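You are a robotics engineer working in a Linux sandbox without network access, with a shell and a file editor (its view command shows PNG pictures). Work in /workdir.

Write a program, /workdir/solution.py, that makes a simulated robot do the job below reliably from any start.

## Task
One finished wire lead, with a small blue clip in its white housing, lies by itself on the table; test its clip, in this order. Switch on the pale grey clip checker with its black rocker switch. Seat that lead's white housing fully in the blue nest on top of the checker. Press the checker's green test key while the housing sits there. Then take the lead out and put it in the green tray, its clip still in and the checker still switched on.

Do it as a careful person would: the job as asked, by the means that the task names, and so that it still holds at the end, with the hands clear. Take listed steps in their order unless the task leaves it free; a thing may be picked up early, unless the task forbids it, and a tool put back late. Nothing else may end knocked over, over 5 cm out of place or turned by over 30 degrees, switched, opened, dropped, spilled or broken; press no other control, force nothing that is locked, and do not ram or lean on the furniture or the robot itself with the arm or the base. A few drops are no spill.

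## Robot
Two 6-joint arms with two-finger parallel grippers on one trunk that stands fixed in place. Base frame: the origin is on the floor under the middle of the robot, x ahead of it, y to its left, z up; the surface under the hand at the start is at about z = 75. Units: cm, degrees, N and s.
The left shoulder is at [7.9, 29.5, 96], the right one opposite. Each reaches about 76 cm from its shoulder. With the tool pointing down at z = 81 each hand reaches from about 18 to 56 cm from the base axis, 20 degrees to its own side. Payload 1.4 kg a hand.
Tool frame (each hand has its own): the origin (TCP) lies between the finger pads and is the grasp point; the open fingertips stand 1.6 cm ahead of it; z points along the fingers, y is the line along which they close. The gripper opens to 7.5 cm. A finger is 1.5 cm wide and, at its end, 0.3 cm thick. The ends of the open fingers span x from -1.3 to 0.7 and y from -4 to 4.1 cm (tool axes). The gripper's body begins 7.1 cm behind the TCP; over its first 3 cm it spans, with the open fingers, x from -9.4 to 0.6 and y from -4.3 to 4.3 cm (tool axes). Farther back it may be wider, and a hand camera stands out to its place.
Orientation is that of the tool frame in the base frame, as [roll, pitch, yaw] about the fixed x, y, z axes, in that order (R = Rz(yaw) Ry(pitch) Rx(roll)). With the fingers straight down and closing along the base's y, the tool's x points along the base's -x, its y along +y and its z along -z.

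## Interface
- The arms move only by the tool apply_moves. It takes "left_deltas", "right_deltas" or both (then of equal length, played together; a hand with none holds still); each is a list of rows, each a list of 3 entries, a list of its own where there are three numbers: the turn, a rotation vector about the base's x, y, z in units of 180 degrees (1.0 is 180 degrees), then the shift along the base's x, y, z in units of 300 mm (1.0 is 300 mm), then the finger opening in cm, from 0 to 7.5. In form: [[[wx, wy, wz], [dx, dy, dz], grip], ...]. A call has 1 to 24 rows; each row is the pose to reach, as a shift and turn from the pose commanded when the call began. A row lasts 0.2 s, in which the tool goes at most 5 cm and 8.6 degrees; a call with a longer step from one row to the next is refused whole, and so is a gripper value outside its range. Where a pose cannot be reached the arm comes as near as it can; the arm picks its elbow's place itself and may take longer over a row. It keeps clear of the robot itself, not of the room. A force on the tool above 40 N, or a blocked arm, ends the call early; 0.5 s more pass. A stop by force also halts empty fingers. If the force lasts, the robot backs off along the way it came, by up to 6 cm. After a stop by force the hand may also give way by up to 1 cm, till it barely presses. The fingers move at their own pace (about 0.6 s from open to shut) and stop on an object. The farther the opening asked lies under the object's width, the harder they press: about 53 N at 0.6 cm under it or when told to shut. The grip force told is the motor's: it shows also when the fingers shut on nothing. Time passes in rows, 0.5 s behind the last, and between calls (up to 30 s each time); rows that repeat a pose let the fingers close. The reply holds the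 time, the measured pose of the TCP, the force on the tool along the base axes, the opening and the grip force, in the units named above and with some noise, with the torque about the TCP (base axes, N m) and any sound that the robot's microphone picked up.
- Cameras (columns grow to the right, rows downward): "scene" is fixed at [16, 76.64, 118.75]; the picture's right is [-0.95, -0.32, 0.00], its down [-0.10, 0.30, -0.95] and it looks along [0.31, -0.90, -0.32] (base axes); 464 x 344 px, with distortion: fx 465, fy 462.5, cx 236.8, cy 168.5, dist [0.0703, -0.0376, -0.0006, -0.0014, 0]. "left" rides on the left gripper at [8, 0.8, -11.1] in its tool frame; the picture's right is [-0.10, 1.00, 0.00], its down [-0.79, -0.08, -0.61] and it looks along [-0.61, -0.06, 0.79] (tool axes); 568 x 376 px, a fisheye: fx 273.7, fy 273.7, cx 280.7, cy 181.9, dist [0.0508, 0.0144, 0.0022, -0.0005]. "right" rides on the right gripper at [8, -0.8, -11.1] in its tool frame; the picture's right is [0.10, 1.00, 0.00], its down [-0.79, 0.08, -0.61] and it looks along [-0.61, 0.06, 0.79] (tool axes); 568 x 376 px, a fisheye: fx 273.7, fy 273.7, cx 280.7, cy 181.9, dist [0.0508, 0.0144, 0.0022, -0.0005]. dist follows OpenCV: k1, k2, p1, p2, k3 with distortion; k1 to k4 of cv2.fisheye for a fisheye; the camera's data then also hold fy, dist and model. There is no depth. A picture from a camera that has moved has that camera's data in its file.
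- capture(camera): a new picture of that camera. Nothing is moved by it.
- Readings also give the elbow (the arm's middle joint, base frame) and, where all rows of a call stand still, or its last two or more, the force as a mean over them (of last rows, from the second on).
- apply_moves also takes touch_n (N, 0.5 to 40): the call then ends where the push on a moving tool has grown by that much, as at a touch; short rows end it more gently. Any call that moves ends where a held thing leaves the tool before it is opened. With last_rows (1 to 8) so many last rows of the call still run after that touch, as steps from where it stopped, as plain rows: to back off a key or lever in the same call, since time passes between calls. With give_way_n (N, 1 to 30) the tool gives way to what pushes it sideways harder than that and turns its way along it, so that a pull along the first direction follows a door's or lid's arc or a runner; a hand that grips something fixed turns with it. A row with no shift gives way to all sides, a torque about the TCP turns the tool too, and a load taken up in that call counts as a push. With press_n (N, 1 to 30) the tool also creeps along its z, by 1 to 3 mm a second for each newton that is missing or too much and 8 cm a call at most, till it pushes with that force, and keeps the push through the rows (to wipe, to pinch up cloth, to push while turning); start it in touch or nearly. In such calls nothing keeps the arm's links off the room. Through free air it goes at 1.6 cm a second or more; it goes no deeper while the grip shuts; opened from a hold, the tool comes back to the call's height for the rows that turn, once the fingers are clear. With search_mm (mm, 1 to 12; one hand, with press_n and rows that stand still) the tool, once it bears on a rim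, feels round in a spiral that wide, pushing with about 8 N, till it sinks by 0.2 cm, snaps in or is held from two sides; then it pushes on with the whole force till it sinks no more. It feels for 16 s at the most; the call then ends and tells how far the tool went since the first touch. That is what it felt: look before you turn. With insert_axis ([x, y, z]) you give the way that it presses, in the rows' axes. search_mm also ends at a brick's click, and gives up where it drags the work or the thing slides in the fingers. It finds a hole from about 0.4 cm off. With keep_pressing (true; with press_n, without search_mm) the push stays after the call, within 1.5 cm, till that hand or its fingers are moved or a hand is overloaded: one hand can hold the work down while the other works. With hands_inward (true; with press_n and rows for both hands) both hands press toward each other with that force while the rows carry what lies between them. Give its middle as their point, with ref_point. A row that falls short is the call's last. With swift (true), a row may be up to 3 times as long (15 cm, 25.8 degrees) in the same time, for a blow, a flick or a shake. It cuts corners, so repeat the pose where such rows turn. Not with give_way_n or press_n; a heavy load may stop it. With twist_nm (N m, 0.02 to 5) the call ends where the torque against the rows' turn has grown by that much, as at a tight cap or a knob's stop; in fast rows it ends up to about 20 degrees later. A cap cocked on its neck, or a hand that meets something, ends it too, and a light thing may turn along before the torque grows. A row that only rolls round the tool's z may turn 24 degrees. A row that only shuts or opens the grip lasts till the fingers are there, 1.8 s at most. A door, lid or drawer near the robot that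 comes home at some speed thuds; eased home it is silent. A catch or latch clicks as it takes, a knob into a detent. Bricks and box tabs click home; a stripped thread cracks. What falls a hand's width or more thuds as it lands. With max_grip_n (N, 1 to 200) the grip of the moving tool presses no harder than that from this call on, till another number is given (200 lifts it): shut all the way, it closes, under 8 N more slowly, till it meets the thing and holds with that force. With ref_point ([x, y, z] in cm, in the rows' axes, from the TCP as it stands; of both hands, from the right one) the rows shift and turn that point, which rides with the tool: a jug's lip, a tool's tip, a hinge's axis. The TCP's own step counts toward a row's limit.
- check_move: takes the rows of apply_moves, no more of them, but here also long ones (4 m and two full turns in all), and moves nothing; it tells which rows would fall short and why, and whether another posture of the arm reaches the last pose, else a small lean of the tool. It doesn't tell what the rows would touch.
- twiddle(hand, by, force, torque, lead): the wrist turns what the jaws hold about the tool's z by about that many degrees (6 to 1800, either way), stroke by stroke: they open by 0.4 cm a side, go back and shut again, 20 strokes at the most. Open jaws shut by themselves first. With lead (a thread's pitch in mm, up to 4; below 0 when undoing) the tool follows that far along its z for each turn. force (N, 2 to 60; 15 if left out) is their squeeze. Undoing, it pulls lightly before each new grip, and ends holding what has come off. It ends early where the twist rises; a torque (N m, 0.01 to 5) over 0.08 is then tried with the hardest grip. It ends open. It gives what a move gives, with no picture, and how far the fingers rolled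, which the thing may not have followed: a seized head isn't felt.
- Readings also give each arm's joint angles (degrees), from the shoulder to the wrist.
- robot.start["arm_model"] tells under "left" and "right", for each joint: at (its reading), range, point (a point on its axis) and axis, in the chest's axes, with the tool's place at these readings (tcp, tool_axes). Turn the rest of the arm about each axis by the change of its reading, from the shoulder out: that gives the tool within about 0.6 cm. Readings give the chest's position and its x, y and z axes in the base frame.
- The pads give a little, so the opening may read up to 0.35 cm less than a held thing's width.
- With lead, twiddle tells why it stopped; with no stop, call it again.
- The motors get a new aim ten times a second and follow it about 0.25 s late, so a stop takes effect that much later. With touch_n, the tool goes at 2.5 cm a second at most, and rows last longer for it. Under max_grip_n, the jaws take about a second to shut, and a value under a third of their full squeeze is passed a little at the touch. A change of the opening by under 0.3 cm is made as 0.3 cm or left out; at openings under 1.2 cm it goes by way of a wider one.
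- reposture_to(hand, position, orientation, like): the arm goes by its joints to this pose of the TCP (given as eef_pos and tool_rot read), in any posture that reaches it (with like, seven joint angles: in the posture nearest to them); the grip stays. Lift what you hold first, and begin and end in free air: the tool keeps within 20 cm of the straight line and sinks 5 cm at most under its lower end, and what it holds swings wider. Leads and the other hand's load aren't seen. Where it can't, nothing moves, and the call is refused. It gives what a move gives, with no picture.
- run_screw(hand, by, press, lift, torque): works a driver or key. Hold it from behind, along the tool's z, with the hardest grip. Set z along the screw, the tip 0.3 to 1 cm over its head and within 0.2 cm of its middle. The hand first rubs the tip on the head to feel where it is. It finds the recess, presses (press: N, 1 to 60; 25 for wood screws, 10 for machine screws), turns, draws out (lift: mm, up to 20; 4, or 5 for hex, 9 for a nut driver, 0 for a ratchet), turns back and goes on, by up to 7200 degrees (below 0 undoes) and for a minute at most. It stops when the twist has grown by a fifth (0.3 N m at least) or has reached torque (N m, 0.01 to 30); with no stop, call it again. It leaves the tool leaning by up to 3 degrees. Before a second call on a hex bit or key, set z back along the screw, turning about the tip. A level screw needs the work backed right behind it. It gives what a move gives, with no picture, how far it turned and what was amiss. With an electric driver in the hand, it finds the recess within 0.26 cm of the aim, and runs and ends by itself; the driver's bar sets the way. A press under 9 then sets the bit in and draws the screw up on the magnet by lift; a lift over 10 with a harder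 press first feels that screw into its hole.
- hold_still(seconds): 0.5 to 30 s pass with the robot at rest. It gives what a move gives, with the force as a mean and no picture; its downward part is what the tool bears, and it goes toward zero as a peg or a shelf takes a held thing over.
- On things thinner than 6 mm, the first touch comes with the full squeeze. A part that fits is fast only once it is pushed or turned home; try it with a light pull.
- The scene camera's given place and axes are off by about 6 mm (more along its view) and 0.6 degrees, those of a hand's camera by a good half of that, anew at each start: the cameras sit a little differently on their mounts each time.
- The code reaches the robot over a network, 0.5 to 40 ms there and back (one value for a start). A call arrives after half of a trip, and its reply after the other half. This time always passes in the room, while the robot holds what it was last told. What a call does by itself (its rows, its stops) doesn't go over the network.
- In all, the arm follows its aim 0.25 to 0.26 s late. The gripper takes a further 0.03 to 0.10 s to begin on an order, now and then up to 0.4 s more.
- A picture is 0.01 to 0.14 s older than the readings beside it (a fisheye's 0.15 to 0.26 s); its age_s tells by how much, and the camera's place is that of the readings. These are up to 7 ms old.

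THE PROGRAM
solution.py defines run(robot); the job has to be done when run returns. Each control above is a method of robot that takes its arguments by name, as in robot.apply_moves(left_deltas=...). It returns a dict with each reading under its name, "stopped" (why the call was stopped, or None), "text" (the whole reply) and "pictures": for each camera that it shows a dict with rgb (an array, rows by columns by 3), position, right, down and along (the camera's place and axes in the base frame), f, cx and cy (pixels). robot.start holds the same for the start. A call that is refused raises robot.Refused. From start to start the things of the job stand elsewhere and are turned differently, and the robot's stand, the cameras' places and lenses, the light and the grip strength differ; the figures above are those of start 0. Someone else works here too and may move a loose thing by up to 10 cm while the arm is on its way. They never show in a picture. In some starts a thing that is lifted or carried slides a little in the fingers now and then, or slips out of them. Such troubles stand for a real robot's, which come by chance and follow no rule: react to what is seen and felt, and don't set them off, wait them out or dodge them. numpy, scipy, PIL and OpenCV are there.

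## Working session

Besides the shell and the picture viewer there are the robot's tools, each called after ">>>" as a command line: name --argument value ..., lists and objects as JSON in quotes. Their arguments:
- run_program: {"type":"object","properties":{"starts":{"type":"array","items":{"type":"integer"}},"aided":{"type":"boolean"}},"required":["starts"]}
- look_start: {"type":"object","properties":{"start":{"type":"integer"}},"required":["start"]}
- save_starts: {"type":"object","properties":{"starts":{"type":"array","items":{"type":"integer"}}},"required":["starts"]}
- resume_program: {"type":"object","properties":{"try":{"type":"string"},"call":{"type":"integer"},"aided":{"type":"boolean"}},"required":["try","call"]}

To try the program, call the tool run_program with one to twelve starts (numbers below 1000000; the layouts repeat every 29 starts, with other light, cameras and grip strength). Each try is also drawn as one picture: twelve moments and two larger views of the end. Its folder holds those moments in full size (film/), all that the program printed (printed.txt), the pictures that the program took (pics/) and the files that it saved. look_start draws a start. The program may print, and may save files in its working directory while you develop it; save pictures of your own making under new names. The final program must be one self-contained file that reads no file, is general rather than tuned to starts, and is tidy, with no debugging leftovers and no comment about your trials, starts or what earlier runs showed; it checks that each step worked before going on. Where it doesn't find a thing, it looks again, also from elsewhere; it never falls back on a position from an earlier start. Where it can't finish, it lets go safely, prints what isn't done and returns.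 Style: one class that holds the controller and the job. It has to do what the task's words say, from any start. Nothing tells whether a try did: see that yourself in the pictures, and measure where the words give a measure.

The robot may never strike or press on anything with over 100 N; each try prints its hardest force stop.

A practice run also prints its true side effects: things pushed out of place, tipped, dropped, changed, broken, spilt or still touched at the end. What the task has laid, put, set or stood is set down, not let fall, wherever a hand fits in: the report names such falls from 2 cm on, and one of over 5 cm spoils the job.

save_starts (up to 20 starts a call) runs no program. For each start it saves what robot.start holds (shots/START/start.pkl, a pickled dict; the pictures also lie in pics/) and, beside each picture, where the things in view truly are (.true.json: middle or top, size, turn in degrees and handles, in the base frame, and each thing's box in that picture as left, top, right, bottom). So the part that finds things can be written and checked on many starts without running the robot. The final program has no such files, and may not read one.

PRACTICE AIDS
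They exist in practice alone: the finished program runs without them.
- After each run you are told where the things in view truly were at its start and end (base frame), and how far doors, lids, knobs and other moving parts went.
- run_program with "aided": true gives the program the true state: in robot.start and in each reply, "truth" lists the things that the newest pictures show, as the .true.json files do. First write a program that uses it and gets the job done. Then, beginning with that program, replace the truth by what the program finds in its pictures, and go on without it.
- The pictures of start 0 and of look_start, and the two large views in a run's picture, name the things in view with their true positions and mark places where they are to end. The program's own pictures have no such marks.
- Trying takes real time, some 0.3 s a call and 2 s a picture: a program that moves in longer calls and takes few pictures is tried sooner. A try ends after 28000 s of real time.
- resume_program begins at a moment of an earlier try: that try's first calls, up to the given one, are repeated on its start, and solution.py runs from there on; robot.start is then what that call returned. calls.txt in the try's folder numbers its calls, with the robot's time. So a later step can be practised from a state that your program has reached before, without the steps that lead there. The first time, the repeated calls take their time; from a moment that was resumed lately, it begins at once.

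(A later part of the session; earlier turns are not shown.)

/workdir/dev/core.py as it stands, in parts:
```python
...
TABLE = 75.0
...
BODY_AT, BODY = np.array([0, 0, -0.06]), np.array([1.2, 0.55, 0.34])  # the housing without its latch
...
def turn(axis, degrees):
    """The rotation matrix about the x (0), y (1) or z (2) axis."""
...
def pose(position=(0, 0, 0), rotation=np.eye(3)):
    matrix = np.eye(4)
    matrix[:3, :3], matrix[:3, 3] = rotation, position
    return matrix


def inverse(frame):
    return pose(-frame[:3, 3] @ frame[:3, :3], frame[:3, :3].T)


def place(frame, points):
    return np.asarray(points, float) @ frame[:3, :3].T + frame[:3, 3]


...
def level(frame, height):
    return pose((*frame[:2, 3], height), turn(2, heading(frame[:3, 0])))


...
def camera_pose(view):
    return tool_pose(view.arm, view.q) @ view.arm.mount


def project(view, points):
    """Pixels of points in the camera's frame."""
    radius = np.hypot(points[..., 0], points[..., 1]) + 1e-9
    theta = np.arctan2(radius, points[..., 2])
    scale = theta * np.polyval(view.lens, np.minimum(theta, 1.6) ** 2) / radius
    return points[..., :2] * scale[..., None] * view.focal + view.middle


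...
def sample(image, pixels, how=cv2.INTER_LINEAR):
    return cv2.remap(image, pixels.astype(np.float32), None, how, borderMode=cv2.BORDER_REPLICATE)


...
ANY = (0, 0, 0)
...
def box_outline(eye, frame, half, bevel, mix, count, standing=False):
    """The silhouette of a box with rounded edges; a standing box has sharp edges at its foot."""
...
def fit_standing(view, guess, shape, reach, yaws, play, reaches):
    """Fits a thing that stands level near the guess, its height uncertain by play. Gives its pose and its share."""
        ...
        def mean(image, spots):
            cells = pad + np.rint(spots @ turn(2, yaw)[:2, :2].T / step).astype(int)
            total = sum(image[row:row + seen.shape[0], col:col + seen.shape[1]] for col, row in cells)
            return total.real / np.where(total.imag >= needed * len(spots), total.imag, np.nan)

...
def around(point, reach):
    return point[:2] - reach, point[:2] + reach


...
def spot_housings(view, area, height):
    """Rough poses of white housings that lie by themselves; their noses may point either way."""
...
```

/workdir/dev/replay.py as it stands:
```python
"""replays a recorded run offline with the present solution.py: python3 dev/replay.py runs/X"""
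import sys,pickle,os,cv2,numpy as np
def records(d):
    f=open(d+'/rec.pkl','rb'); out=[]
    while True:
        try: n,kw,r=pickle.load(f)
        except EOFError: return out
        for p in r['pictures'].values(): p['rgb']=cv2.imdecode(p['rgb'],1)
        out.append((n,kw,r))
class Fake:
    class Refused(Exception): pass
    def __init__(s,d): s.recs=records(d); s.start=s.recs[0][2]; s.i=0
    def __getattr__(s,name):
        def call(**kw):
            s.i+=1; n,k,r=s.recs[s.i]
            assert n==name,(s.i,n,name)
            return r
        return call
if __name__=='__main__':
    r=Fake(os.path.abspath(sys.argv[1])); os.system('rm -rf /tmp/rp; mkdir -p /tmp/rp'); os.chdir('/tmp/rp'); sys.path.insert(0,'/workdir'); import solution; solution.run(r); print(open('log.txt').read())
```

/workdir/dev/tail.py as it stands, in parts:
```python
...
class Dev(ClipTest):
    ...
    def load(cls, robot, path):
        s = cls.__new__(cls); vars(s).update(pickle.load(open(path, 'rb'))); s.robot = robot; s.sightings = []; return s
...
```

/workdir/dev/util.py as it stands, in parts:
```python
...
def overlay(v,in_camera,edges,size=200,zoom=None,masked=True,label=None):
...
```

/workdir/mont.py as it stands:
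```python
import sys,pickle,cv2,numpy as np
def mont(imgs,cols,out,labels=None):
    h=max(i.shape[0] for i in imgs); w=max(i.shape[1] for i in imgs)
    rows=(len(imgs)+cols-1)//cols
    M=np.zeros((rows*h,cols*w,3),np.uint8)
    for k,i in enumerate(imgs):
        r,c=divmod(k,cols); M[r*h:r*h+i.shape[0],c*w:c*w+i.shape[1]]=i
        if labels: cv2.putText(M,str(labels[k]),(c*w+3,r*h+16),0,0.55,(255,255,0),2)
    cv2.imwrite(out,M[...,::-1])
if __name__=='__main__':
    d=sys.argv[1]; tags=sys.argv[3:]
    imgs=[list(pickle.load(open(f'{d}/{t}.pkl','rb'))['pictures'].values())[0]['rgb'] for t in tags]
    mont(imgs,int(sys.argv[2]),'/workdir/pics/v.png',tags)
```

View /workdir/pics/v.png

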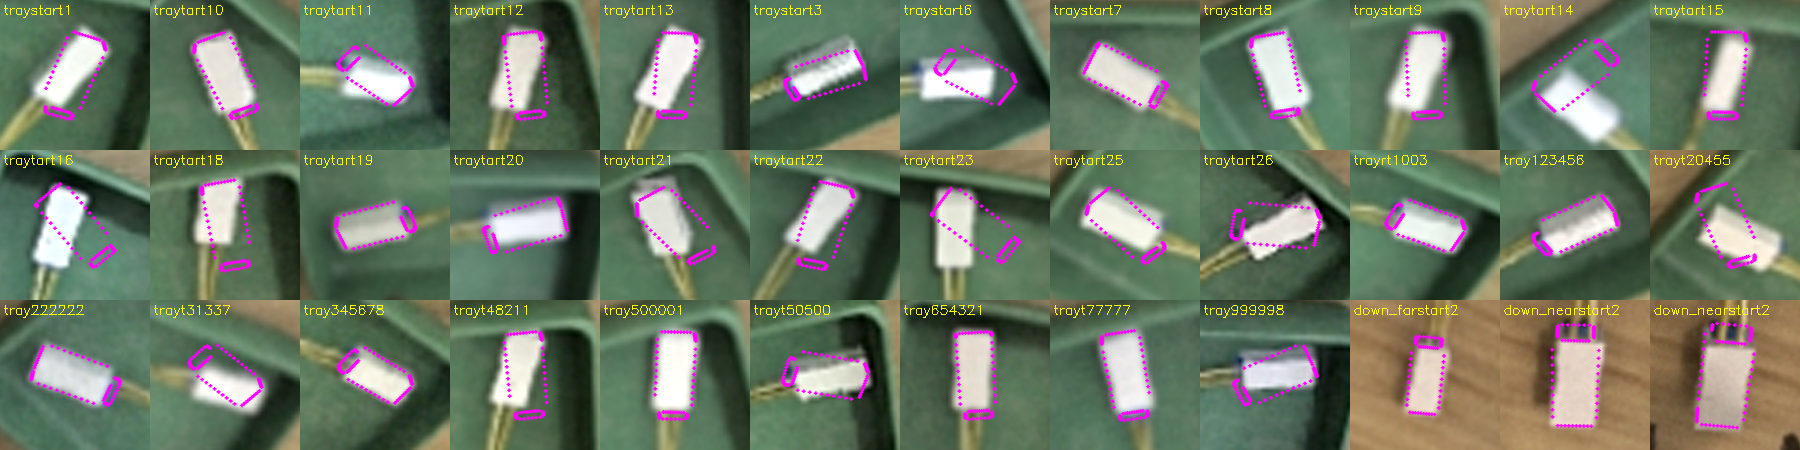

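```bash
cd /workdir && cat > dev/t_lying.py <<'E'
import sys; sys.path.insert(0,'/workdir/dev')
from util import *
from multiprocessing import Pool
S=pickle.load(open('/tmp/lying.pkl','rb'))
def plain(eye): return box_outline(eye, pose(), BODY, 0.02, ANY, 10)
def ridge(view,h):
    pts=np.array([[(x,y,-0.1) for x in np.linspace(-2,-3.2,7)] for y in np.linspace(-.9,.9,13)])
    px=project(view,place(inverse(camera_pose(view))@h,pts))
    c=(sample(view.log,px)@(0,1,-1)).mean(1)
    return c[3:-3].max()-max(c[0],c[-1])
def one(s):
    kind,run,call,v,g=s
    if kind=='tray':
        sp=list(spot_housings(v,around(g[:3,3],10),TABLE+1))
        if not sp: return kind,run,call,None
        sp=level(sp[0],TABLE+.8); ref=inverse(g)@sp; want=g[:3,0]*np.sign(ref[0,3]); g=sp
    else: want=g[:3,0]
    h,share=fit_standing(v,g,plain,24 if 'near' in kind else 5,range(-20,21,5) if 'near' in kind else range(-90,90,10),0.05,(3,2,1.5))
    if h[:3,0]@want<0: h=h@pose(rotation=turn(2,180))
    r=[share,ridge(v,h),ridge(v,h@pose(rotation=turn(2,180)))]
    return kind,run,call,r,overlay(v,inverse(camera_pose(v))@h,plain(inverse(inverse(camera_pose(v))@h)[:3,3]),75,label=f'{r[0]:.2f} {r[1]:.2f} {r[2]:.2f}')
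R=Pool(8).map(one,S)
for kind in ('up_far','up_near','down_far','down_near','tray'):
    rr=[r for r in R if r[0]==kind]; ok=[r for r in rr if r[3]]
    A=np.array([r[3] for r in ok])
    print(kind,len(rr),len(ok),*[np.percentile(A,q,axis=0) for q in (0,10,50,90,100)])
mont([r[4] for r in R if r[3] and (r[0].startswith('down') or r[0]=='tray')][:43]+[r[4] for r in R if r[0]=='up_far'][:5],12,'/workdir/pics/v.png')
E
python3 dev/t_lying.py
```

```text
up_far 36 36 [ 0.28 -0.07 -0.04] [ 0.41 -0.   -0.03] [ 0.5   0.08 -0.01] [0.68 0.19 0.  ] [0.85 0.21 0.02]
up_near 119 119 [ 0.45 -0.25 -0.25] [ 0.55  0.04 -0.03] [ 0.68  0.19 -0.01] [0.78 0.46 0.01] [0.85 0.57 0.04]
down_far 2 2 [ 0.77  0.15 -0.02] [ 0.77  0.16 -0.02] [ 0.8   0.22 -0.01] [ 0.83  0.29 -0.01] [ 0.83  0.3  -0.  ]
down_near 8 8 [ 0.63  0.48 -0.  ] [ 0.65  0.48 -0.  ] [0.78 0.59 0.01] [0.84 0.64 0.03] [0.87 0.65 0.04]
tray 33 33 [ 0.4  -0.07 -0.09] [ 0.5   0.24 -0.04] [ 0.73  0.32 -0.01] [0.89 0.43 0.01] [1.   0.46 0.05]
```

View /workdir/pics/v.png

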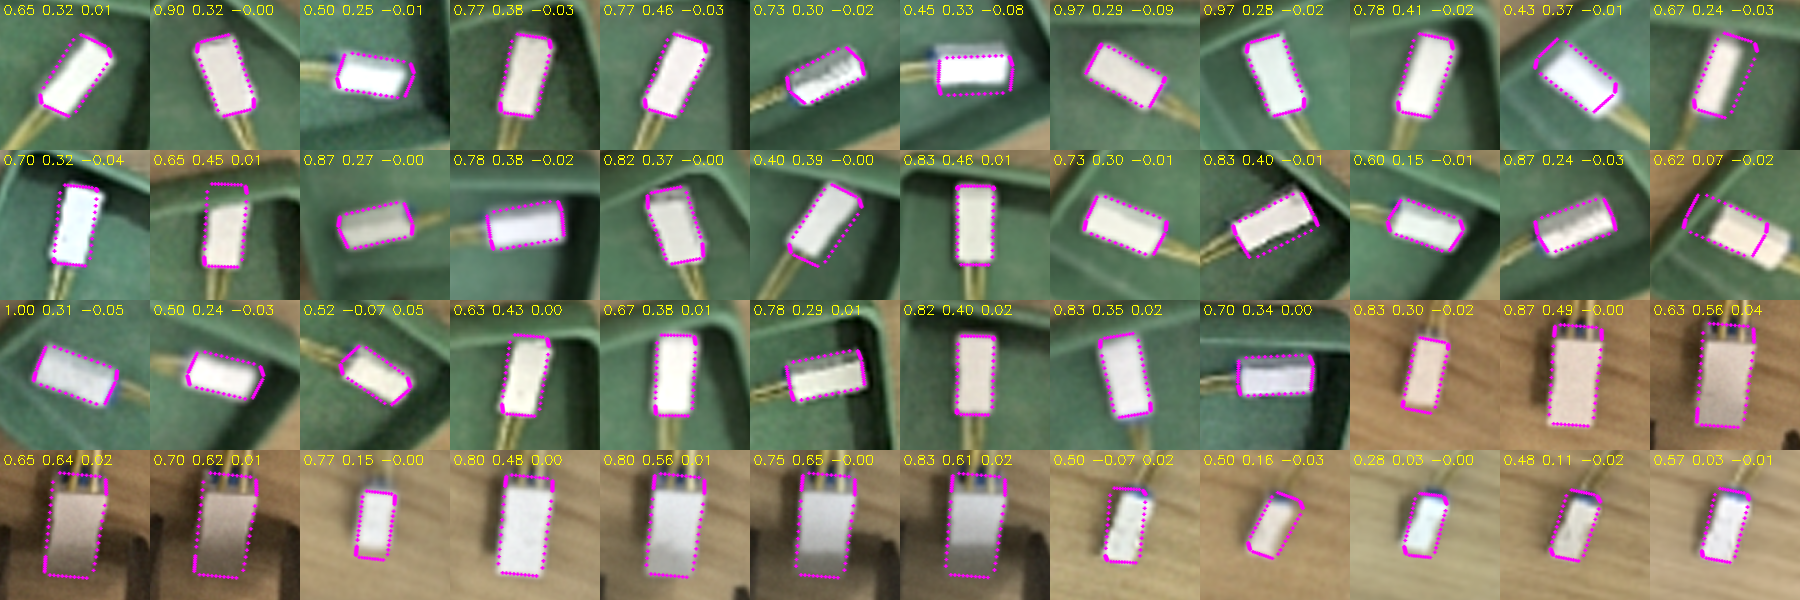

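```bash
cd /workdir && cat build.py && wc -l dev/*.py && sed -n 1,330p dev/core.py
```

```text
import sys
parts=['dev/core.py','dev/job.py']+(['dev/tail.py',sys.argv[1]] if len(sys.argv)>1 else ['dev/end.py'])
open('/workdir/solution.py','w').write(''.join(open('/workdir/'+p).read() for p in parts))
compile(open('/workdir/solution.py').read(),'s','exec')
   121 dev/ba.py
    35 dev/base0.py
    79 dev/base1.py
    17 dev/cal.py
    22 dev/cal2.py
    23 dev/cal3.py
   664 dev/core.py
   590 dev/core_v1.py
   664 dev/core_v2.py
    21 dev/dry.py
    25 dev/e1.py
    17 dev/e2.py
    19 dev/e3.py
    19 dev/e4.py
    12 dev/e5.py
    19 dev/e6.py
    22 dev/e7.py
    21 dev/e8.py
    19 dev/e9.py
    39 dev/fing.py
     2 dev/full.py
   481 dev/job.py
   239 dev/job_v1.py
   470 dev/job_v2.py
    19 dev/mkset.py
    20 dev/replay.py
    16 dev/t_a.py
     6 dev/t_b.py
     7 dev/t_c.py
    11 dev/t_chk.py
    11 dev/t_col.py
    26 dev/t_k.py
    19 dev/t_k2.py
    17 dev/t_kp.py
    24 dev/t_lay.py
    29 dev/t_lead.py
    27 dev/t_lying.py
    10 dev/t_plan.py
    17 dev/t_r3.py
    21 dev/t_reach.py
    42 dev/t_sim.py
    11 dev/t_st.py
    18 dev/t_top.py
    17 dev/t_wire.py
    84 dev/tail.py
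    29 dev/util.py
    20 dev/v0.py
  4141 total
"""Tests the clip of the lone wire lead in the clip checker, then lays the lead in the green tray.

Units are cm and degrees. A pose is a 4 x 4 matrix. The housing's frame has x toward its nose and y across its
width. The checker's frame has its origin in the middle of the nest's mouth, z up and the test key toward -x.
"""
from itertools import product
from types import SimpleNamespace

import cv2
import numpy as np
from scipy.optimize import least_squares
from scipy.spatial.transform import Rotation

HANDS = ("left", "right")
TABLE = 75.0
TABLE_AREA = np.array([15, -40]), np.array([80, 40])
SEARCH_PLACES = [(x, y) for x in (58, 38) for y in (0, 18, -18)]

HOUSING = np.array([1.2, 0.55, 0.4])  # half sizes, as for all boxes below
BODY_AT, BODY = np.array([0, 0, -0.06]), np.array([1.2, 0.55, 0.34])  # the housing without its latch
CLIP_AT, CLIP = np.array([-1.325, 0, 0.1]), np.array([0.125, 0.42, 0.17])
NOSE, WIRE_END = np.array([1.2, 0, 0]), np.array([-13.8, 1.4, 0])
TRAY, TRAY_WALL, TRAY_FLOOR = np.array([8.3, 4.25, 1.3]), 0.25, -0.9
NEST_HEIGHT, NEST_DEPTH, DECK = 5.7, 1.3, -1.645
NEST, MOUTH = np.array([1.49, 1.59, -DECK / 2]), np.array([0.475, 0.615])
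CASE_AT, CASE = np.array([-1.22, -3.16, (DECK - NEST_HEIGHT) / 2]), np.array([4.97, 6.46, (DECK + NEST_HEIGHT) / 2])
KEY_TOP, KEY_RADIUS = np.array([-3.9, -3.2, -0.8]), 0.8
ROCKER_AT, ROCKER, ROCKER_TILT = np.array([-3.9, 0.61, DECK]), np.array([0.684, 1.087, 0.537]), 12.0
LAMPS = {"no clip": (-1.75, -5.0, -1.57), "pass": (-0.28, -5.0, -1.57), "power": (1.19, -5.0, -1.57)}
LAMP_RADIUS = 0.3

TIP_Z, TIP_FRONT, TIP_BACK = 1.6, 0.59, -0.52  # the end of a finger, in the tool's frame
WRIST_TO_TCP, WRIST_LINK, FOREARM_BEND = np.array([4.4, 0.0, 16.63]), 7.4, 13.76
HULL = np.array([(x, y, z) for x, z in ((0.6, 1.6), (0.6, -7.1), (-9.4, -7.1)) for y in (-4.4, 4.4)]
                + [(9.5, 0, -10), (9.5, 0, -12.3)])  # corners of the open gripper and of its camera
FINGERTIP = np.array([TIP_FRONT, 0, TIP_Z])
WIDE_OPEN, AJAR = 7.5, 2.8
FINGERS = np.array([(x, side * (AJAR / 2 + 0.3 + 0.2 * back), TIP_Z - back) for back in range(7) for side in (-1, 1)
                    for x in (TIP_FRONT, TIP_BACK - 0.88 * back)])
PLAY = np.array([0.18, 0.7, 0.45, 0.4, 0.33, 0.3])  # degrees by which friction holds each joint short of its aim
STIFFNESS = np.array([8000, 8000, 8000, 1000, 1000, 1000])  # of the joints, in N cm a radian
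JOINTS = [0, 1, 3, 4, 5, 6]  # the third of the seven readings belongs to no joint
X, Y, Z = np.eye(3)


# ---------------------------------------------------------------- geometry

def unit(v):
    return v / np.linalg.norm(v, axis=-1, keepdims=True)


def turn(axis, degrees):
    """The rotation matrix about the x (0), y (1) or z (2) axis."""
    c, s = np.cos(np.radians(degrees)), np.sin(np.radians(degrees))
    i, j = (axis + 1) % 3, (axis + 2) % 3
    matrix = np.eye(3)
    matrix[i, i], matrix[i, j], matrix[j, i], matrix[j, j] = c, -s, s, c
    return matrix


def pose(position=(0, 0, 0), rotation=np.eye(3)):
    matrix = np.eye(4)
    matrix[:3, :3], matrix[:3, 3] = rotation, position
    return matrix


def inverse(frame):
    return pose(-frame[:3, 3] @ frame[:3, :3], frame[:3, :3].T)


def place(frame, points):
    return np.asarray(points, float) @ frame[:3, :3].T + frame[:3, 3]


def shifted(frame, shift):
    return pose(frame[:3, 3] + shift, frame[:3, :3])


def nudged(frame, step):
    """The frame after a shift (step[:3]) and a turn (step[3:]) along its own axes."""
    return frame @ pose(step[:3], cv2.Rodrigues(np.radians(step[3:]))[0])


def difference(frame, other):
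    """The step that nudges one frame into the other."""
    between = inverse(frame) @ other
    return np.r_[between[:3, 3], Rotation.from_matrix(between[:3, :3]).as_rotvec(degrees=True)]


def heading(vector):
    return np.degrees(np.arctan2(vector[1], vector[0]))


def level(frame, height):
    return pose((*frame[:2, 3], height), turn(2, heading(frame[:3, 0])))


def first(results):
    return next((result for result in results if result is not None), None)


def facing(tilt, yaw):
    """The tool's rotation when it is raised from straight down by tilt, toward yaw, its camera underneath."""
    return turn(2, yaw) @ turn(1, 180 - tilt)


# ---------------------------------------------------------------- kinematics

def read_arm(start, hand):
    """An arm's build and state. Its offsets, shift and mount stand for the errors of its readings."""
    model = start["arm_model"][hand]
    points = np.array(model["point"]) + start["chest position"]
    arm = SimpleNamespace(
        name=hand, side=1 if hand == "left" else -1, base=np.r_[points[0, :2], points[1, 2]],
        shoulder=np.linalg.norm(points[1, :2] - points[0, :2]), upper=np.linalg.norm(points[3] - points[1]),
        fore=np.linalg.norm(points[4] - points[3]), limits=np.array(model["range"])[JOINTS],
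        offsets=np.zeros(6), shift=np.zeros(3), mount=read_mount(start, hand), mount_share=0.0,
        opening=start[hand + "_gripper_width"], grip=WIDE_OPEN, load=np.zeros(6), held=None, parked=False)
    arm.q = arm.aim = read_joints(arm, start)
    return arm


def forward(arm, q):
    pitches = np.radians([q[1], q[1] + q[2] - FOREARM_BEND, q[1] + q[2] + q[3]])
    links = np.array([arm.upper, arm.fore, WRIST_LINK])
    swing = turn(2, -arm.side * q[0])
    wrist = swing @ [arm.shoulder + links @ np.sin(pitches), 0, links @ np.cos(pitches)]
    rotation = swing @ turn(1, q[1] + q[2] + q[3]) @ turn(0, arm.side * (90 - q[4])) @ turn(2, -arm.side * q[5])
    return pose(arm.base + wrist + rotation @ WRIST_TO_TCP, rotation)


def backward(arm, tool):
    """The joint angles for a pose of the tool; NaN where the arm is too short."""
    wrist = place(tool, -WRIST_TO_TCP) - arm.base
    swing = heading(wrist)
    m = turn(2, -swing) @ tool[:3, :3]
    pitch = np.arctan2(m[0, 2], m[2, 2]) % (2 * np.pi)
    lean, roll = np.degrees([np.arcsin(np.clip(-m[1, 2], -1, 1)), np.arctan2(m[1, 0], m[1, 1])])
    out = np.hypot(*wrist[:2]) - arm.shoulder - WRIST_LINK * np.sin(pitch)
    up = wrist[2] - WRIST_LINK * np.cos(pitch)
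    cosine = (out ** 2 + up ** 2 - arm.upper ** 2 - arm.fore ** 2) / (2 * arm.upper * arm.fore)
    if abs(cosine) > 1:
        return np.full(6, np.nan)
    bend = np.arccos(cosine)
    shoulder = np.degrees(np.arctan2(out, up) - np.arctan2(arm.fore * np.sin(bend), arm.upper + arm.fore * cosine))
    elbow = np.degrees(bend) + FOREARM_BEND
    return np.array([-arm.side * swing, shoulder, elbow, np.degrees(pitch) - shoulder - elbow,
                     90 - arm.side * lean, -arm.side * roll])


def tool_pose(arm, q):
    """Where the tool truly is at these readings."""
    return shifted(forward(arm, q + arm.offsets), arm.shift)


def joints_for(arm, tool):
    return backward(arm, shifted(tool, -arm.shift)) - arm.offsets


def jacobian(arm, q, point=(0, 0, 0)):
    """Shift of a point of the tool and turn of the tool, along the base's axes, for a degree of each joint."""
    tool = forward(arm, q) @ pose(point)
    steps = np.array([difference(tool, forward(arm, q + 0.01 * joint) @ pose(point)) for joint in np.eye(6)]) / 0.01
    return np.kron(np.eye(2), tool[:3, :3]) @ steps.T


def read_joints(arm, reply):
    """The joint angles, which are read to a tenth of a degree, made finer by the reading of the tool's place."""
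    q = np.array(reply[arm.name + "_joint angles"])[JOINTS]
    slopes = jacobian(arm, q)[:3]
    miss = reply[arm.name + "_eef_pos"] - forward(arm, q)[:3, 3]
    return q + slopes.T @ np.linalg.solve(slopes @ slopes.T + 0.2 * np.eye(3), miss)


def lowest(tool):
    return place(tool, HULL)[:, 2].min()


def joint_room(arm, q):
    """Degrees left to the nearest joint limit or to a stretched elbow; below zero where q cannot be taken."""
    if np.isnan(q).any():
        return -1.0
    return min((q - arm.limits[:, 0]).min(), (arm.limits[:, 1] - q).min(), (q[2] - FOREARM_BEND - 8) / 2)


# ---------------------------------------------------------------- cameras

def read_tool(reply, hand):
    return pose(reply[hand + "_eef_pos"], Rotation.from_euler("xyz", reply[hand + "_tool_rot"], degrees=True).as_matrix())


def read_mount(start, hand):
    """The pose of a hand's camera on its gripper, as the robot gives it."""
    picture = start["pictures"][hand]
    u, _, w = np.linalg.svd(np.array([picture["right"], picture["down"], picture["along"]], float).T)
    return inverse(read_tool(start, hand)) @ pose(picture["position"], u @ w)


def read_view(picture, arm):
    """A hand camera's picture in linear and in log light, with its lens and the arm's state when it was taken."""
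    linear = (np.asarray(picture["rgb"], np.float32) / 255) ** 2.2
    return SimpleNamespace(
        linear=linear, log=np.log(cv2.GaussianBlur(linear, (0, 0), 0.8) + 0.004), size=np.array(linear.shape[1::-1]),
        focal=np.array([picture["f"], picture.get("fy", picture["f"])]), middle=np.array([picture["cx"], picture["cy"]]),
        lens=np.r_[np.asarray(picture["dist"], float)[::-1], 1.0], arm=arm, q=arm.q, opening=arm.opening)


def camera_pose(view):
    return tool_pose(view.arm, view.q) @ view.arm.mount


def project(view, points):
    """Pixels of points in the camera's frame."""
    radius = np.hypot(points[..., 0], points[..., 1]) + 1e-9
    theta = np.arctan2(radius, points[..., 2])
    scale = theta * np.polyval(view.lens, np.minimum(theta, 1.6) ** 2) / radius
    return points[..., :2] * scale[..., None] * view.focal + view.middle


def in_picture(view, pixels, margin=3):
    return np.all((pixels >= margin) & (pixels < view.size - margin), axis=-1)


def sample(image, pixels, how=cv2.INTER_LINEAR):
    return cv2.remap(image, pixels.astype(np.float32), None, how, borderMode=cv2.BORDER_REPLICATE)


def gripper_mask(view):
    """Where the camera's own gripper covers the picture."""
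    mask = np.zeros(view.size[::-1], np.uint8)
    half, to_camera = view.opening / 2, inverse(view.arm.mount)
    pieces = [[(x, y, z) for x in (-9, 1.2) for y in (-5.5, 0, 5.5) for z in (-6.0, -9)]]
    for side in (-1, 1):
        pieces.append([(x, side * (half + out), z) for x, out, z in (
            (0.7, -0.1, 1.7), (0.7, 0.45, 1.7), (-0.6, -0.1, 1.7), (-4.5, -0.1, -2.5), (-8, -0.1, -6),
            (0.8, -0.1, -6), (0.8, 2.2, -6))])
    for piece in pieces:
        cv2.fillConvexPoly(mask, cv2.convexHull(project(view, place(to_camera, piece)).round().astype(np.int32)), 1)
    mask[int(project(view, place(to_camera, [0, 0, -6.5]))[1]):] = 1
    return mask


def top_view(view, height, low, high, step):
    """The picture laid on a level plane: its points, their log colours and which of them the camera sees."""
    xs, ys = np.arange(low[0], high[0], step), np.arange(low[1], high[1], step)
    points = np.stack(np.broadcast_arrays(xs[None], ys[:, None], height), -1)
    pixels = project(view, place(inverse(camera_pose(view)), points))
    seen = in_picture(view, pixels) & (sample(gripper_mask(view), pixels, cv2.INTER_NEAREST) == 0)
    return points, sample(view.log, pixels), seen


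# ---------------------------------------------------------------- outlines
# An outline is what an eye sees of a thing's edges, in the thing's frame: an array of rows that hold a point, the
# outward direction there, and the mix of red, green and blue that grows in that direction, or ANY change of colour.

ANY = (0, 0, 0)


def outline(points, outward, mix):
    points = np.reshape(points, (-1, 3))
    return np.hstack([points, np.reshape(outward, (-1, 3)), np.tile(np.asarray(mix, float), (len(points), 1))])


def edge_outline(eye, start, end, inside, mix, count, span=(0.15, 0.85)):
    start, end = np.asarray(start, float), np.asarray(end, float)
    points = start + np.linspace(*span, count)[:, None] * (end - start)
    outward = unit(np.cross(end - start, points - eye))
    return outline(points, outward * np.sign(((points - inside) * outward).sum(1))[:, None], mix)


def box_outline(eye, frame, half, bevel, mix, count, standing=False):
    """The silhouette of a box with rounded edges; a standing box has sharp edges at its foot."""
    eye, parts = place(inverse(frame), eye), [np.zeros((0, 9))]
    for along, sign_a, sign_b in product(range(3), (-1, 1), (-1, 1)):
        a, b = (along + 1) % 3, (along + 2) % 3
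        if (sign_a * eye[a] > half[a]) == (sign_b * eye[b] > half[b]):
            continue
        corner = np.zeros(3)
        corner[[a, b]] = sign_a, sign_b
        radius = 0 if standing and corner[2] < 0 else bevel
        middle, reach = corner * (half - radius), np.eye(3)[along] * (half[along] - bevel)
        part = edge_outline(eye, middle - reach, middle + reach, middle - corner, mix, count, (0.1, 0.9))
        parts.append(outline(place(frame, part[:, :3] + radius * part[:, 3:6]), part[:, 3:6] @ frame[:3, :3].T, mix))
    return np.vstack(parts)


def face_outline(eye, half, height, mix, counts):
    """The four edges of a level rectangle."""
    corners = [(sx * half[0], sy * half[1], height) for sx, sy in ((1, -1), (1, 1), (-1, 1), (-1, -1))]
    return np.vstack([edge_outline(eye, corners[i], corners[(i + 1) % 4], height * Z, mix, counts[i % 2], (0.2, 0.8))
                      for i in range(4)])


def key_outline(eye):
    parts = []
    for side, height, bevel in ((0, KEY_TOP[2], 0.12), (180, DECK, 0.0)):
        around = np.radians(heading(KEY_TOP - eye) + side + np.linspace(-77, 77, 10))
        radial = np.c_[np.cos(around), np.sin(around), 0 * around]
        points = np.r_[KEY_TOP[:2], height - bevel] + (KEY_RADIUS - bevel) * radial
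        outward = unit(np.cross(np.cross(Z, radial), points - eye))
        outward *= np.sign((outward * (radial + (Z if bevel else -Z))).sum(1))[:, None]
        parts.append(outline(points + bevel * outward, outward, (1, 0, 0)))
    return np.vstack(parts)


def lamp_outline(eye, middle):
    across = unit(np.cross(middle - eye, Z))
    around = np.linspace(0, 2 * np.pi, 8, endpoint=False)[:, None]
    outward = np.cos(around) * across + np.sin(around) * np.cross(unit(middle - eye), across)
    return outline(middle + LAMP_RADIUS * outward, outward, (0, 0, 1))


def behind_box(eye, points, frame, half):
    """Which points a box hides from the eye."""
    eye, points = place(inverse(frame), eye), place(inverse(frame), points)
    way = points - eye + 1e-9
    first, second = (-half - eye) / way, (half - eye) / way
    enter = np.minimum(first, second).max(1)
    return (enter < np.maximum(first, second).min(1)) & (enter < 0.995)


def checker_outline(eye, lit):
    rocker = pose(ROCKER_AT, turn(0, ROCKER_TILT if "power" in lit else -ROCKER_TILT))
    nest = pose((0, 0, DECK / 2))
    case = box_outline(eye, pose(CASE_AT), CASE, 0.47, (0, 0, -1), 14)
    parts = [np.vstack([box_outline(eye, nest, NEST, 0.04, (1, 0, 0), 8, standing=True),
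                        face_outline(eye, MOUTH, 0, (0, 0.5, 0.5), (5, 5))[:20 if eye[2] > 3 else 0]]),
             key_outline(eye), box_outline(eye, rocker, ROCKER, 0.12, (0.3, 0.4, 0.3), 5),
             np.vstack([lamp_outline(eye, np.array(middle)) for name, middle in LAMPS.items() if name not in lit])]
    parts = [part[part[:, 2] > DECK - 0.02] for part in parts] + [case[case[:, 2] > 0.5 - NEST_HEIGHT]]
```

```bash
cd /workdir && sed -n 331,700p dev/core.py
```

```text
    solids = [(nest, NEST + 0.1), (pose(KEY_TOP - 0.45 * Z), np.array([0.8, 0.8, 0.55])), (rocker, ROCKER + 0.1)]
    for i, (frame, half) in enumerate(solids):
        parts = [part if k == i else part[~behind_box(eye, part[:, :3], frame, half)] for k, part in enumerate(parts)]
    return np.vstack(parts)


def finger_outline(eye, opening):
    parts, mix = [], (0.3, 0.4, 0.3)
    for side in (-1, 1):
        y = side * opening / 2
        front, back, outer = (TIP_FRONT, y, TIP_Z), (TIP_BACK, y, TIP_Z), (TIP_FRONT, y + side * 0.3, TIP_Z)
        inside = np.array([0, y + side * 0.4, 0])
        parts += [edge_outline(eye, front, outer, inside, mix, 3, (0.35, 0.65)),
                  edge_outline(eye, front, back, inside, mix, 4, (0.3, 0.8)),
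                  edge_outline(eye, back, (TIP_BACK - 1.32, y, 0.1), inside, mix, 6, (0.2, 1.0)),
                  edge_outline(eye, outer, (TIP_FRONT + 0.05, y + side * 0.747, -1.2), inside, mix, 8, (0.15, 0.9))]
    return np.vstack(parts)


def draw_outline(view, in_camera, edges, masked):
    """The edges of an outline that are in the picture, with their pixels and their outward directions there."""
    pixels = project(view, place(in_camera, edges[:, :3]))
    normals = unit(project(view, place(in_camera, edges[:, :3] + 0.02 * edges[:, 3:6])) - pixels)
    keep = in_picture(view, pixels)
    if masked and len(edges):
        keep &= sample(gripper_mask(view), pixels[None], cv2.INTER_NEAREST)[0] == 0
    return edges[keep], pixels[keep], normals[keep]


def match_outline(view, guess, shape, reach, depths=(0,), yaws=(0,), masked=True):
    """Slides an outline over the picture; gives the thing's pose in the camera where the contrast fits best."""
    best, stride = (-np.inf, guess), 1 if reach <= 12 else 2
    shifts = np.array(list(product(range(-reach, reach + 1, stride), repeat=2)))
    for depth, yaw in product(depths, yaws):
        trial = shifted(guess, depth * unit(guess[:3, 3])) @ pose(rotation=turn(2, yaw))
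        edges, pixels, normals = draw_outline(view, trial, shape(inverse(trial)[:3, 3]), masked)
        if len(edges) < 8:
            continue
        spots = pixels + shifts[:, None]
        change = sample(view.log, spots + 1.5 * normals) - sample(view.log, spots - 1.5 * normals)
        either = np.tanh(np.linalg.norm(change, axis=2) / 0.6) * np.where(change.sum(2) < 0, 0.6, 0.4)
        rise = np.where(edges[:, 6:].any(1), (change * edges[:, 6:]).sum(2), either)
        scores = np.clip(rise, -0.4, 0.6).mean(1)
        if scores.max() > best[0]:
            near = project(view, trial[:3, 3] + 0.01 * np.eye(3)) - project(view, trial[:3, 3])
            best = scores.max(), shifted(trial, 0.01 * np.linalg.pinv(near.T) @ shifts[scores.argmax()])
    return best[1]


def find_edges(view, edges, pixels, normals, reach):
    """Along each normal, the offset of the steepest rise, and whether there is a clear one."""
    steps = np.arange(-reach - 1, reach + 1.01, 0.25)
    line = pixels[:, None] + steps[:, None] * normals[:, None]
    colours = sum(sample(view.linear, line + k * (normals[:, ::-1] * (1, -1))[:, None], cv2.INTER_CUBIC) for k in (-1, 0, 1))
    inner, outer = colours[:, :len(steps) // 3].mean(1) + 0.01, colours[:, -len(steps) // 3:].mean(1) + 0.01
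    mix = np.where(edges[:, 6:].any(1, keepdims=True), edges[:, 6:], unit((outer - inner + 1e-6) / (outer + inner) ** 2))
    profile = (colours * mix[:, None]).sum(2)
    hue = mix.sum(1) == 0  # such an edge is not to be mistaken for a shadow's
    profile[hue] /= colours[hue].sum(2) + 0.1
    rise = profile[:, 4:] - profile[:, :-4]
    rows, peak = np.arange(len(edges)), rise[:, 2:-2].argmax(1) + 2
    before, top, after = rise[rows, peak - 2], rise[rows, peak], rise[rows, peak + 2]
    offsets = steps[peak + 2] + 0.25 * (after - before) / np.maximum(2 * top - before - after, 1e-6)
    return offsets, (top >= np.maximum(before, after)) & (top > 0.05 * np.abs(profile).mean(1) + 0.002)


def fit_outline(sights, guess, spread, reaches, prior=None, masked=True):
    """Fits a thing's pose to its edges in one or more pictures.

    Each sight holds a view, the pose of the common frame in its camera, and the thing's outline as a function of the
    eye. spread says how far the pose may lie from the prior. Gives the pose, its covariance and the share of the
    outline that was found."""
    frame, prior, stiffness = guess, guess if prior is None else prior, np.diag(1 / np.square(spread))
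    information, share = stiffness, 0.0
    for reach in reaches:
        found, total = [], 0
        for view, to_camera, shape in sights:
            in_camera = to_camera @ frame
            edges, pixels, normals = draw_outline(view, in_camera, shape(inverse(in_camera)[:3, 3]), masked)
            if len(edges):
                offsets, clear = find_edges(view, edges, pixels, normals, reach)
                found.append((view, to_camera, edges[clear, :3], (pixels + offsets[:, None] * normals)[clear], normals[clear]))
                total += len(edges)
        if total < 8:
            break

        def misses(trial):
            return np.concatenate([((project(view, place(to_camera @ trial, points)) - targets) * normals).sum(1)
                                   for view, to_camera, points, targets, normals in found])

        for _ in range(3):
            miss = misses(frame)
            slopes = np.array([misses(nudged(frame, 1e-3 * axis)) - miss for axis in np.eye(6)]) / 1e-3
            weights = (1 + (miss / (0.35 * reach)) ** 2) ** -2 / 0.5 ** 2
            information = (slopes * weights) @ slopes.T + stiffness
            frame = nudged(frame, np.linalg.solve(information, stiffness @ difference(frame, prior) - slopes @ (weights * miss)))
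        share = np.sum(np.abs(misses(frame)) < 0.7) / total
    return SimpleNamespace(pose=frame, covariance=np.linalg.inv(information), share=share)


def fit_standing(view, guess, shape, reach, yaws, play, reaches):
    """Fits a thing that stands level near the guess, its height uncertain by play. Gives its pose and its share."""
    camera = camera_pose(view)
    start = camera @ match_outline(view, inverse(camera) @ guess, shape, reach, yaws=yaws)
    sight = start[:3, 3] - camera[:3, 3]
    start = shifted(start, sight * (guess[2, 3] - start[2, 3]) / sight[2])
    fit = fit_outline([(view, inverse(camera), shape)], start, [2, 2, play, 0.4, 0.4, 12], reaches)
    return level(fit.pose, fit.pose[2, 3]), fit.share


def fit_mount(view, mount):
    """Where the camera truly sits on its gripper, from the fingertips in its picture."""
    def shape(eye):
        return finger_outline(eye, view.opening)

    rough = match_outline(view, inverse(mount), shape, 20, depths=(-0.8, -0.4, 0, 0.4, 0.8), masked=False)
    fit = fit_outline([(view, np.eye(4), shape)], rough, [0.5] * 3 + [0.01, 0.01, 0.2], (3, 2, 1.5), masked=False)
    return inverse(fit.pose), fit.share


# ---------------------------------------------------------------- finding things

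def grid(xs, ys):
    return np.array(list(product(xs, ys)), float)


def match_pattern(view, height, area, step, contrasts, yaws, needed=1.0):
    """Scores a pattern at every place of a level plane; gives the places, the best scores and their yaws.

    A contrast holds points inside, points outside, and the mix of log colours by which they differ by about 1. The
    weakest contrast counts. Of each set of points the needed share must be in view."""
    points, colours, seen = top_view(view, height, *area, step)
    pad = int(max(np.linalg.norm(np.vstack(c[:2]), axis=1).max() for c in contrasts) / step) + 2
    maps = [np.pad(np.where(seen, colours @ np.float32(mix) + 1j, 0).astype(np.complex64), pad) for *_, mix in contrasts]
    best, best_yaw = np.zeros(seen.shape), np.zeros(seen.shape)
    for yaw in yaws:
        def mean(image, spots):
            cells = pad + np.rint(spots @ turn(2, yaw)[:2, :2].T / step).astype(int)
            total = sum(image[row:row + seen.shape[0], col:col + seen.shape[1]] for col, row in cells)
            return total.real / np.where(total.imag >= needed * len(spots), total.imag, np.nan)

        score = np.min([mean(image, inside) - mean(image, outside) for image, (inside, outside, _) in zip(maps, contrasts)], 0)
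        best_yaw[score > best] = yaw
        best = np.fmax(best, score)
    return points, best, best_yaw


def peaks(points, scores, yaws, least, apart, count):
    """The level poses at the highest scores."""
    scores = scores.copy()
    for _ in range(count):
        at = np.unravel_index(scores.argmax(), scores.shape)
        if scores[at] < least:
            return
        scores[np.linalg.norm(points - points[at], axis=2) < apart] = 0
        yield pose(points[at], turn(2, yaws[at]))


def around(point, reach):
    return point[:2] - reach, point[:2] + reach


def fit_checker(view, guess, lit, rough):
    """The checker's pose in the camera, from a rough or a close guess in the base frame; None if it isn't there."""
    def shape(eye):
        return checker_outline(eye, lit)

    start = inverse(camera_pose(view)) @ guess
    depths = np.linalg.norm(start[:3, 3]) * np.array((-0.08, -0.04, 0, 0.04, 0.08) if rough else (-0.02, 0, 0.02))
    start = match_outline(view, start, shape, 18 if rough else 10, depths, range(-20, 21, 5) if rough else (0,))
    fit = fit_outline([(view, np.eye(4), shape)], start, [2] * 3 + [5] * 3, (4, 3, 2, 1.5))
    return fit if fit.share > 0.6 else None


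def lit_lamps(view, checker):
    """The lamps that are not darker than the deck beside them."""
    to_camera = inverse(camera_pose(view)) @ checker
    lamps = np.array(list(LAMPS.values())) + 0.12 * Z
    own, deck = (sample(view.log, project(view, place(to_camera, points))[None])[0].max(1) for points in (lamps, lamps + 1.2 * Y))
    return {name for name, light in zip(LAMPS, own) if light > np.median(deck) - 0.1}


def spot_checker(view, area):
    """Rough poses at which a green key and a blue nest stand on a pale deck."""
    key, nest = grid([KEY_TOP[0]], [KEY_TOP[1]]), grid((-0.8, 0.8), (-0.8, 0.8))
    deck = np.array([(-3.9, -1.5), (-3.9, -4.9), (-1.9, -3.2), (0.5, -3.4), (-4.5, -7)])
    contrasts = [(key, deck, (-0.8, 0.8, 0)), (nest, deck, (-1, 0, 1)), (deck, nest, (0.7, 0, 0))]
    found = match_pattern(view, TABLE + NEST_HEIGHT - 0.7, area, 0.3, contrasts, range(0, 360, 10))
    return [shifted(spot, 0.7 * Z) for spot in peaks(*found, 0.4, 3, 3)]


def spot_housings(view, area, height):
    """Rough poses of white housings that lie by themselves; their noses may point either way."""
    body = grid((-0.7, 0, 0.7), [0])
    beside = [grid((-0.7, 0, 0.7), [y]) for y in (-1.3, 1.3)] + [grid([x], (-0.4, 0.4)) for x in (-2.1, 2.1)]
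    contrasts = [(body, side, (0, 0, 1)) for side in beside] + [(body, np.vstack(beside[:2]), (-1, 0.5, 1))]
    points, scores, yaws = match_pattern(view, height, area, 0.15, contrasts, range(0, 180, 10))
    _, colours, seen = top_view(view, height, *area, 0.15)
    blue, tint = colours[..., 2], colours[..., 2] - colours[..., 0]
    for spot in peaks(points, scores, yaws, 0.4, 2, 6):
        distance = np.linalg.norm(points - spot[:3, 3], axis=2)
        own = distance < 0.4
        white = seen & (blue > blue[own].mean() - 0.5) & (abs(tint - tint[own].mean()) < 0.3)
        if white[(distance > 2.2) & (distance < 4)].mean() < 0.03:
            yield spot


def housing_outline(eye):
    """The housing's silhouette and its rear edge; from the latch's side also the clip, which the wires hide below."""
    body = box_outline(eye, pose(BODY_AT), BODY, 0.02, ANY, 10)
    corners = BODY_AT + BODY * [(-1, side * 0.8, np.sign(eye[2])) for side in (-1, 1)]
    rear = edge_outline(eye, *corners, corners.mean(0) + X, (-1, 0, 1) if eye[2] > 0 else ANY, 10)
    clip = box_outline(eye, pose(CLIP_AT), CLIP, 0.02, (1, 0, -1), 6)
    clip = clip[~behind_box(eye, clip[:, :3], pose(BODY_AT), BODY) & (clip[:, 0] < -BODY[0] - 0.05) & (eye[2] > 0)]
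    return np.vstack([body[body[:, 0] > 0.05 - BODY[0]], rear, clip])


def colour_at(view, frame, points):
    """The mean log colour at points of a frame."""
    return sample(view.log, project(view, place(inverse(camera_pose(view)) @ frame, points))[None])[0].mean(0)


def fit_lying_housing(view, guess, reach, yaws=range(-20, 21, 5)):
    """The pose of a housing with a blue clip that lies near the guess; None if there is none."""
    housing, share = fit_standing(view, guess, housing_outline, reach, yaws, 0.05, (3, 2, 1.5))
    body, *clip = (colour_at(view, housing, [(x, y, 0.2) for y in (-0.2, 0, 0.2)]) @ (-1, 0, 1) for x in (0, -1.3, -1.45, -1.6))
    return housing if share > 0.35 and max(clip) > body + 0.25 else None


def fit_held_housing(view, guess, reach):
    """The pose of a housing that fingers hold near the guess; None if there is none."""
    to_camera = inverse(camera_pose(view))
    start = camera_pose(view) @ match_outline(view, to_camera @ guess, housing_outline, reach, masked=False)
    fit = fit_outline([(view, to_camera, housing_outline)], start, [0.5] * 3 + [1] * 3, (3, 2, 1.5), guess, masked=False)
    return fit.pose if fit.share > 0.5 else None


def tray_outline(eye):
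    return box_outline(eye, np.eye(4), TRAY, 0.1, (1, -1, 0), 12)


def fit_tray(view, guess):
    """The pose of the green tray's middle, if it stands near the guess."""
    tray, share = fit_standing(view, level(guess, TABLE + TRAY[2]), tray_outline, 24, range(-8, 9, 2), 0.1, (5, 3, 2))
    return tray if share > 0.3 else None


def find_tray(view):
    """The pose of the green tray's middle; None if too little of it is in view."""
    long, short, green = (-6, -3, 0, 3, 6), (-2.5, 0, 2.5), (-1, 1, 0)
    walls = [(grid(long, [3.2 * side]), grid(long, [6 * side]), green) for side in (-1, 1)]
    walls.append((grid((-7.2, 7.2), short), grid((-10, 10), short), green))
    spots = peaks(*match_pattern(view, TABLE + TRAY[2], TABLE_AREA, 0.3, walls, range(0, 180, 4), 0.5), 0.5, 5, 2)
    return first(fit_tray(view, spot) for spot in spots)


def holds_housing(view, tray):
    """Whether something white is seen through the tray's opening."""
    points, colours, seen = top_view(view, TABLE + 2 * TRAY[2], *around(tray[:3, 3], 10), 0.1)
    inside = seen & np.all(abs(place(inverse(tray), points)[..., :2]) < TRAY[:2] - 0.6, axis=2)
    white = inside & np.all(colours - np.median(colours[inside], axis=0) > (1.0, 0.3, 0.5), axis=2)
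    return cv2.erode(white.astype(np.uint8), np.ones((6, 6))).any()


# ---------------------------------------------------------------- grips, as poses of the tool on the housing

SEATED = pose((0, 0, HOUSING[0] - NEST_DEPTH), turn(1, 90))  # in the checker's frame: nose down, latch at its mark
LEAN = (7, 9)


def entering(side, corner, lean):
    """The housing's pose in the checker's frame as it leans, by a share of its full lean, on a corner of its nose.

    The corner's place counts from the corner of the mouth that it is to find."""
    signs = np.array([1, side, 1])
    tilt = turn(1, lean * LEAN[0]) @ turn(0, -side * lean * LEAN[1])
    return pose(signs * (np.r_[MOUTH, 0] + corner), tilt @ SEATED[:3, :3]) @ pose(-signs * HOUSING)


def grip_at(corner, rotation):
    """The tool's pose with the front corner of its fingertips at a point."""
    return pose(corner - rotation @ (TIP_FRONT, 0, TIP_Z), rotation)


def nose_grip(tilt):
    """On the nose half, from the latch's side."""
    return grip_at((0.2 + 0.65 * np.tan(np.radians(tilt)), 0, -HOUSING[2]), facing(tilt, 0))


def reversed_nose_grip(tilt):
    """On the nose half, from the latch's side, with the camera over the nose."""
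    return grip_at((1.35, 0, -HOUSING[2]), facing(tilt, 180))


def rear_grip(tilt=60):
    """On the rear end, from the side opposite the latch; with the nose down the tool is raised by tilt."""
    return grip_at((-0.35, 0, 0.25), turn(1, -90) @ facing(tilt, 0))


def layings(held):
    """Poses of the tool in the tray's frame with the lead's nose on the floor and its wire rising, the flattest first."""
    def cost(option):
        rise, roll, skew, out, _ = option
        return rise + 80 * np.sin(np.radians(roll)) ** 2 - abs(skew) / 2 - 30 * out

    chord = turn(2, heading(NOSE - WIRE_END)).T
    options = product(range(0, 80, 5), range(-180, 180, 15), range(-14, 15, 7), (7.65, 6.8, 5.8), (0, 180))
    for rise, roll, skew, out, end in sorted(options, key=cost):
        housing = pose(rotation=turn(2, end + skew)) @ pose(out * X, turn(1, rise) @ turn(0, roll) @ chord) @ pose(-NOSE)
        tool = housing @ inverse(held)
        under_housing, under_fingers = housing[2, 3] - abs(housing[2, :3]) @ HOUSING, place(tool, FINGERS)[:, 2].min()
        if under_fingers > under_housing - 0.7:
            yield shifted(tool, (TRAY_FLOOR - min(under_housing, under_fingers)) * Z)


def clears_tray(tool):
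    """Whether a gripper, given in the tray's frame, keeps off the tray's walls and rim."""
    fingers = place(tool, FINGERS)
    inside = np.all(abs(fingers[:, :2]) < TRAY[:2] - TRAY_WALL - 0.4, axis=1)
    return np.all(inside | (fingers[:, 2] > TRAY[2] + 0.5)) and place(tool, HULL[2:])[:, 2].min() > TRAY[2] + 1.5


def centred(held):
    """A housing's pose in the tool's frame once the fingers have squared it between them."""
    nose = unit(held[:3, 0] * (1, 0, 1))
    across = Y * np.sign(held[1, 1])
    return pose(held[:3, 3] * (1, 0, 1), np.c_[nose, across, np.cross(nose, across)])


def viewpoint(arm, target, distance, slant, yaw, roll=0):
    """The tool's pose from which its camera sees a point clear of the fingers; slant counts from straight down."""
    sight = facing(slant, yaw) @ turn(2, roll)
    rotation = sight @ turn(1, 22)
    return pose(target - distance * sight[:, 2] - rotation @ arm.mount[:3, 3], rotation)
```

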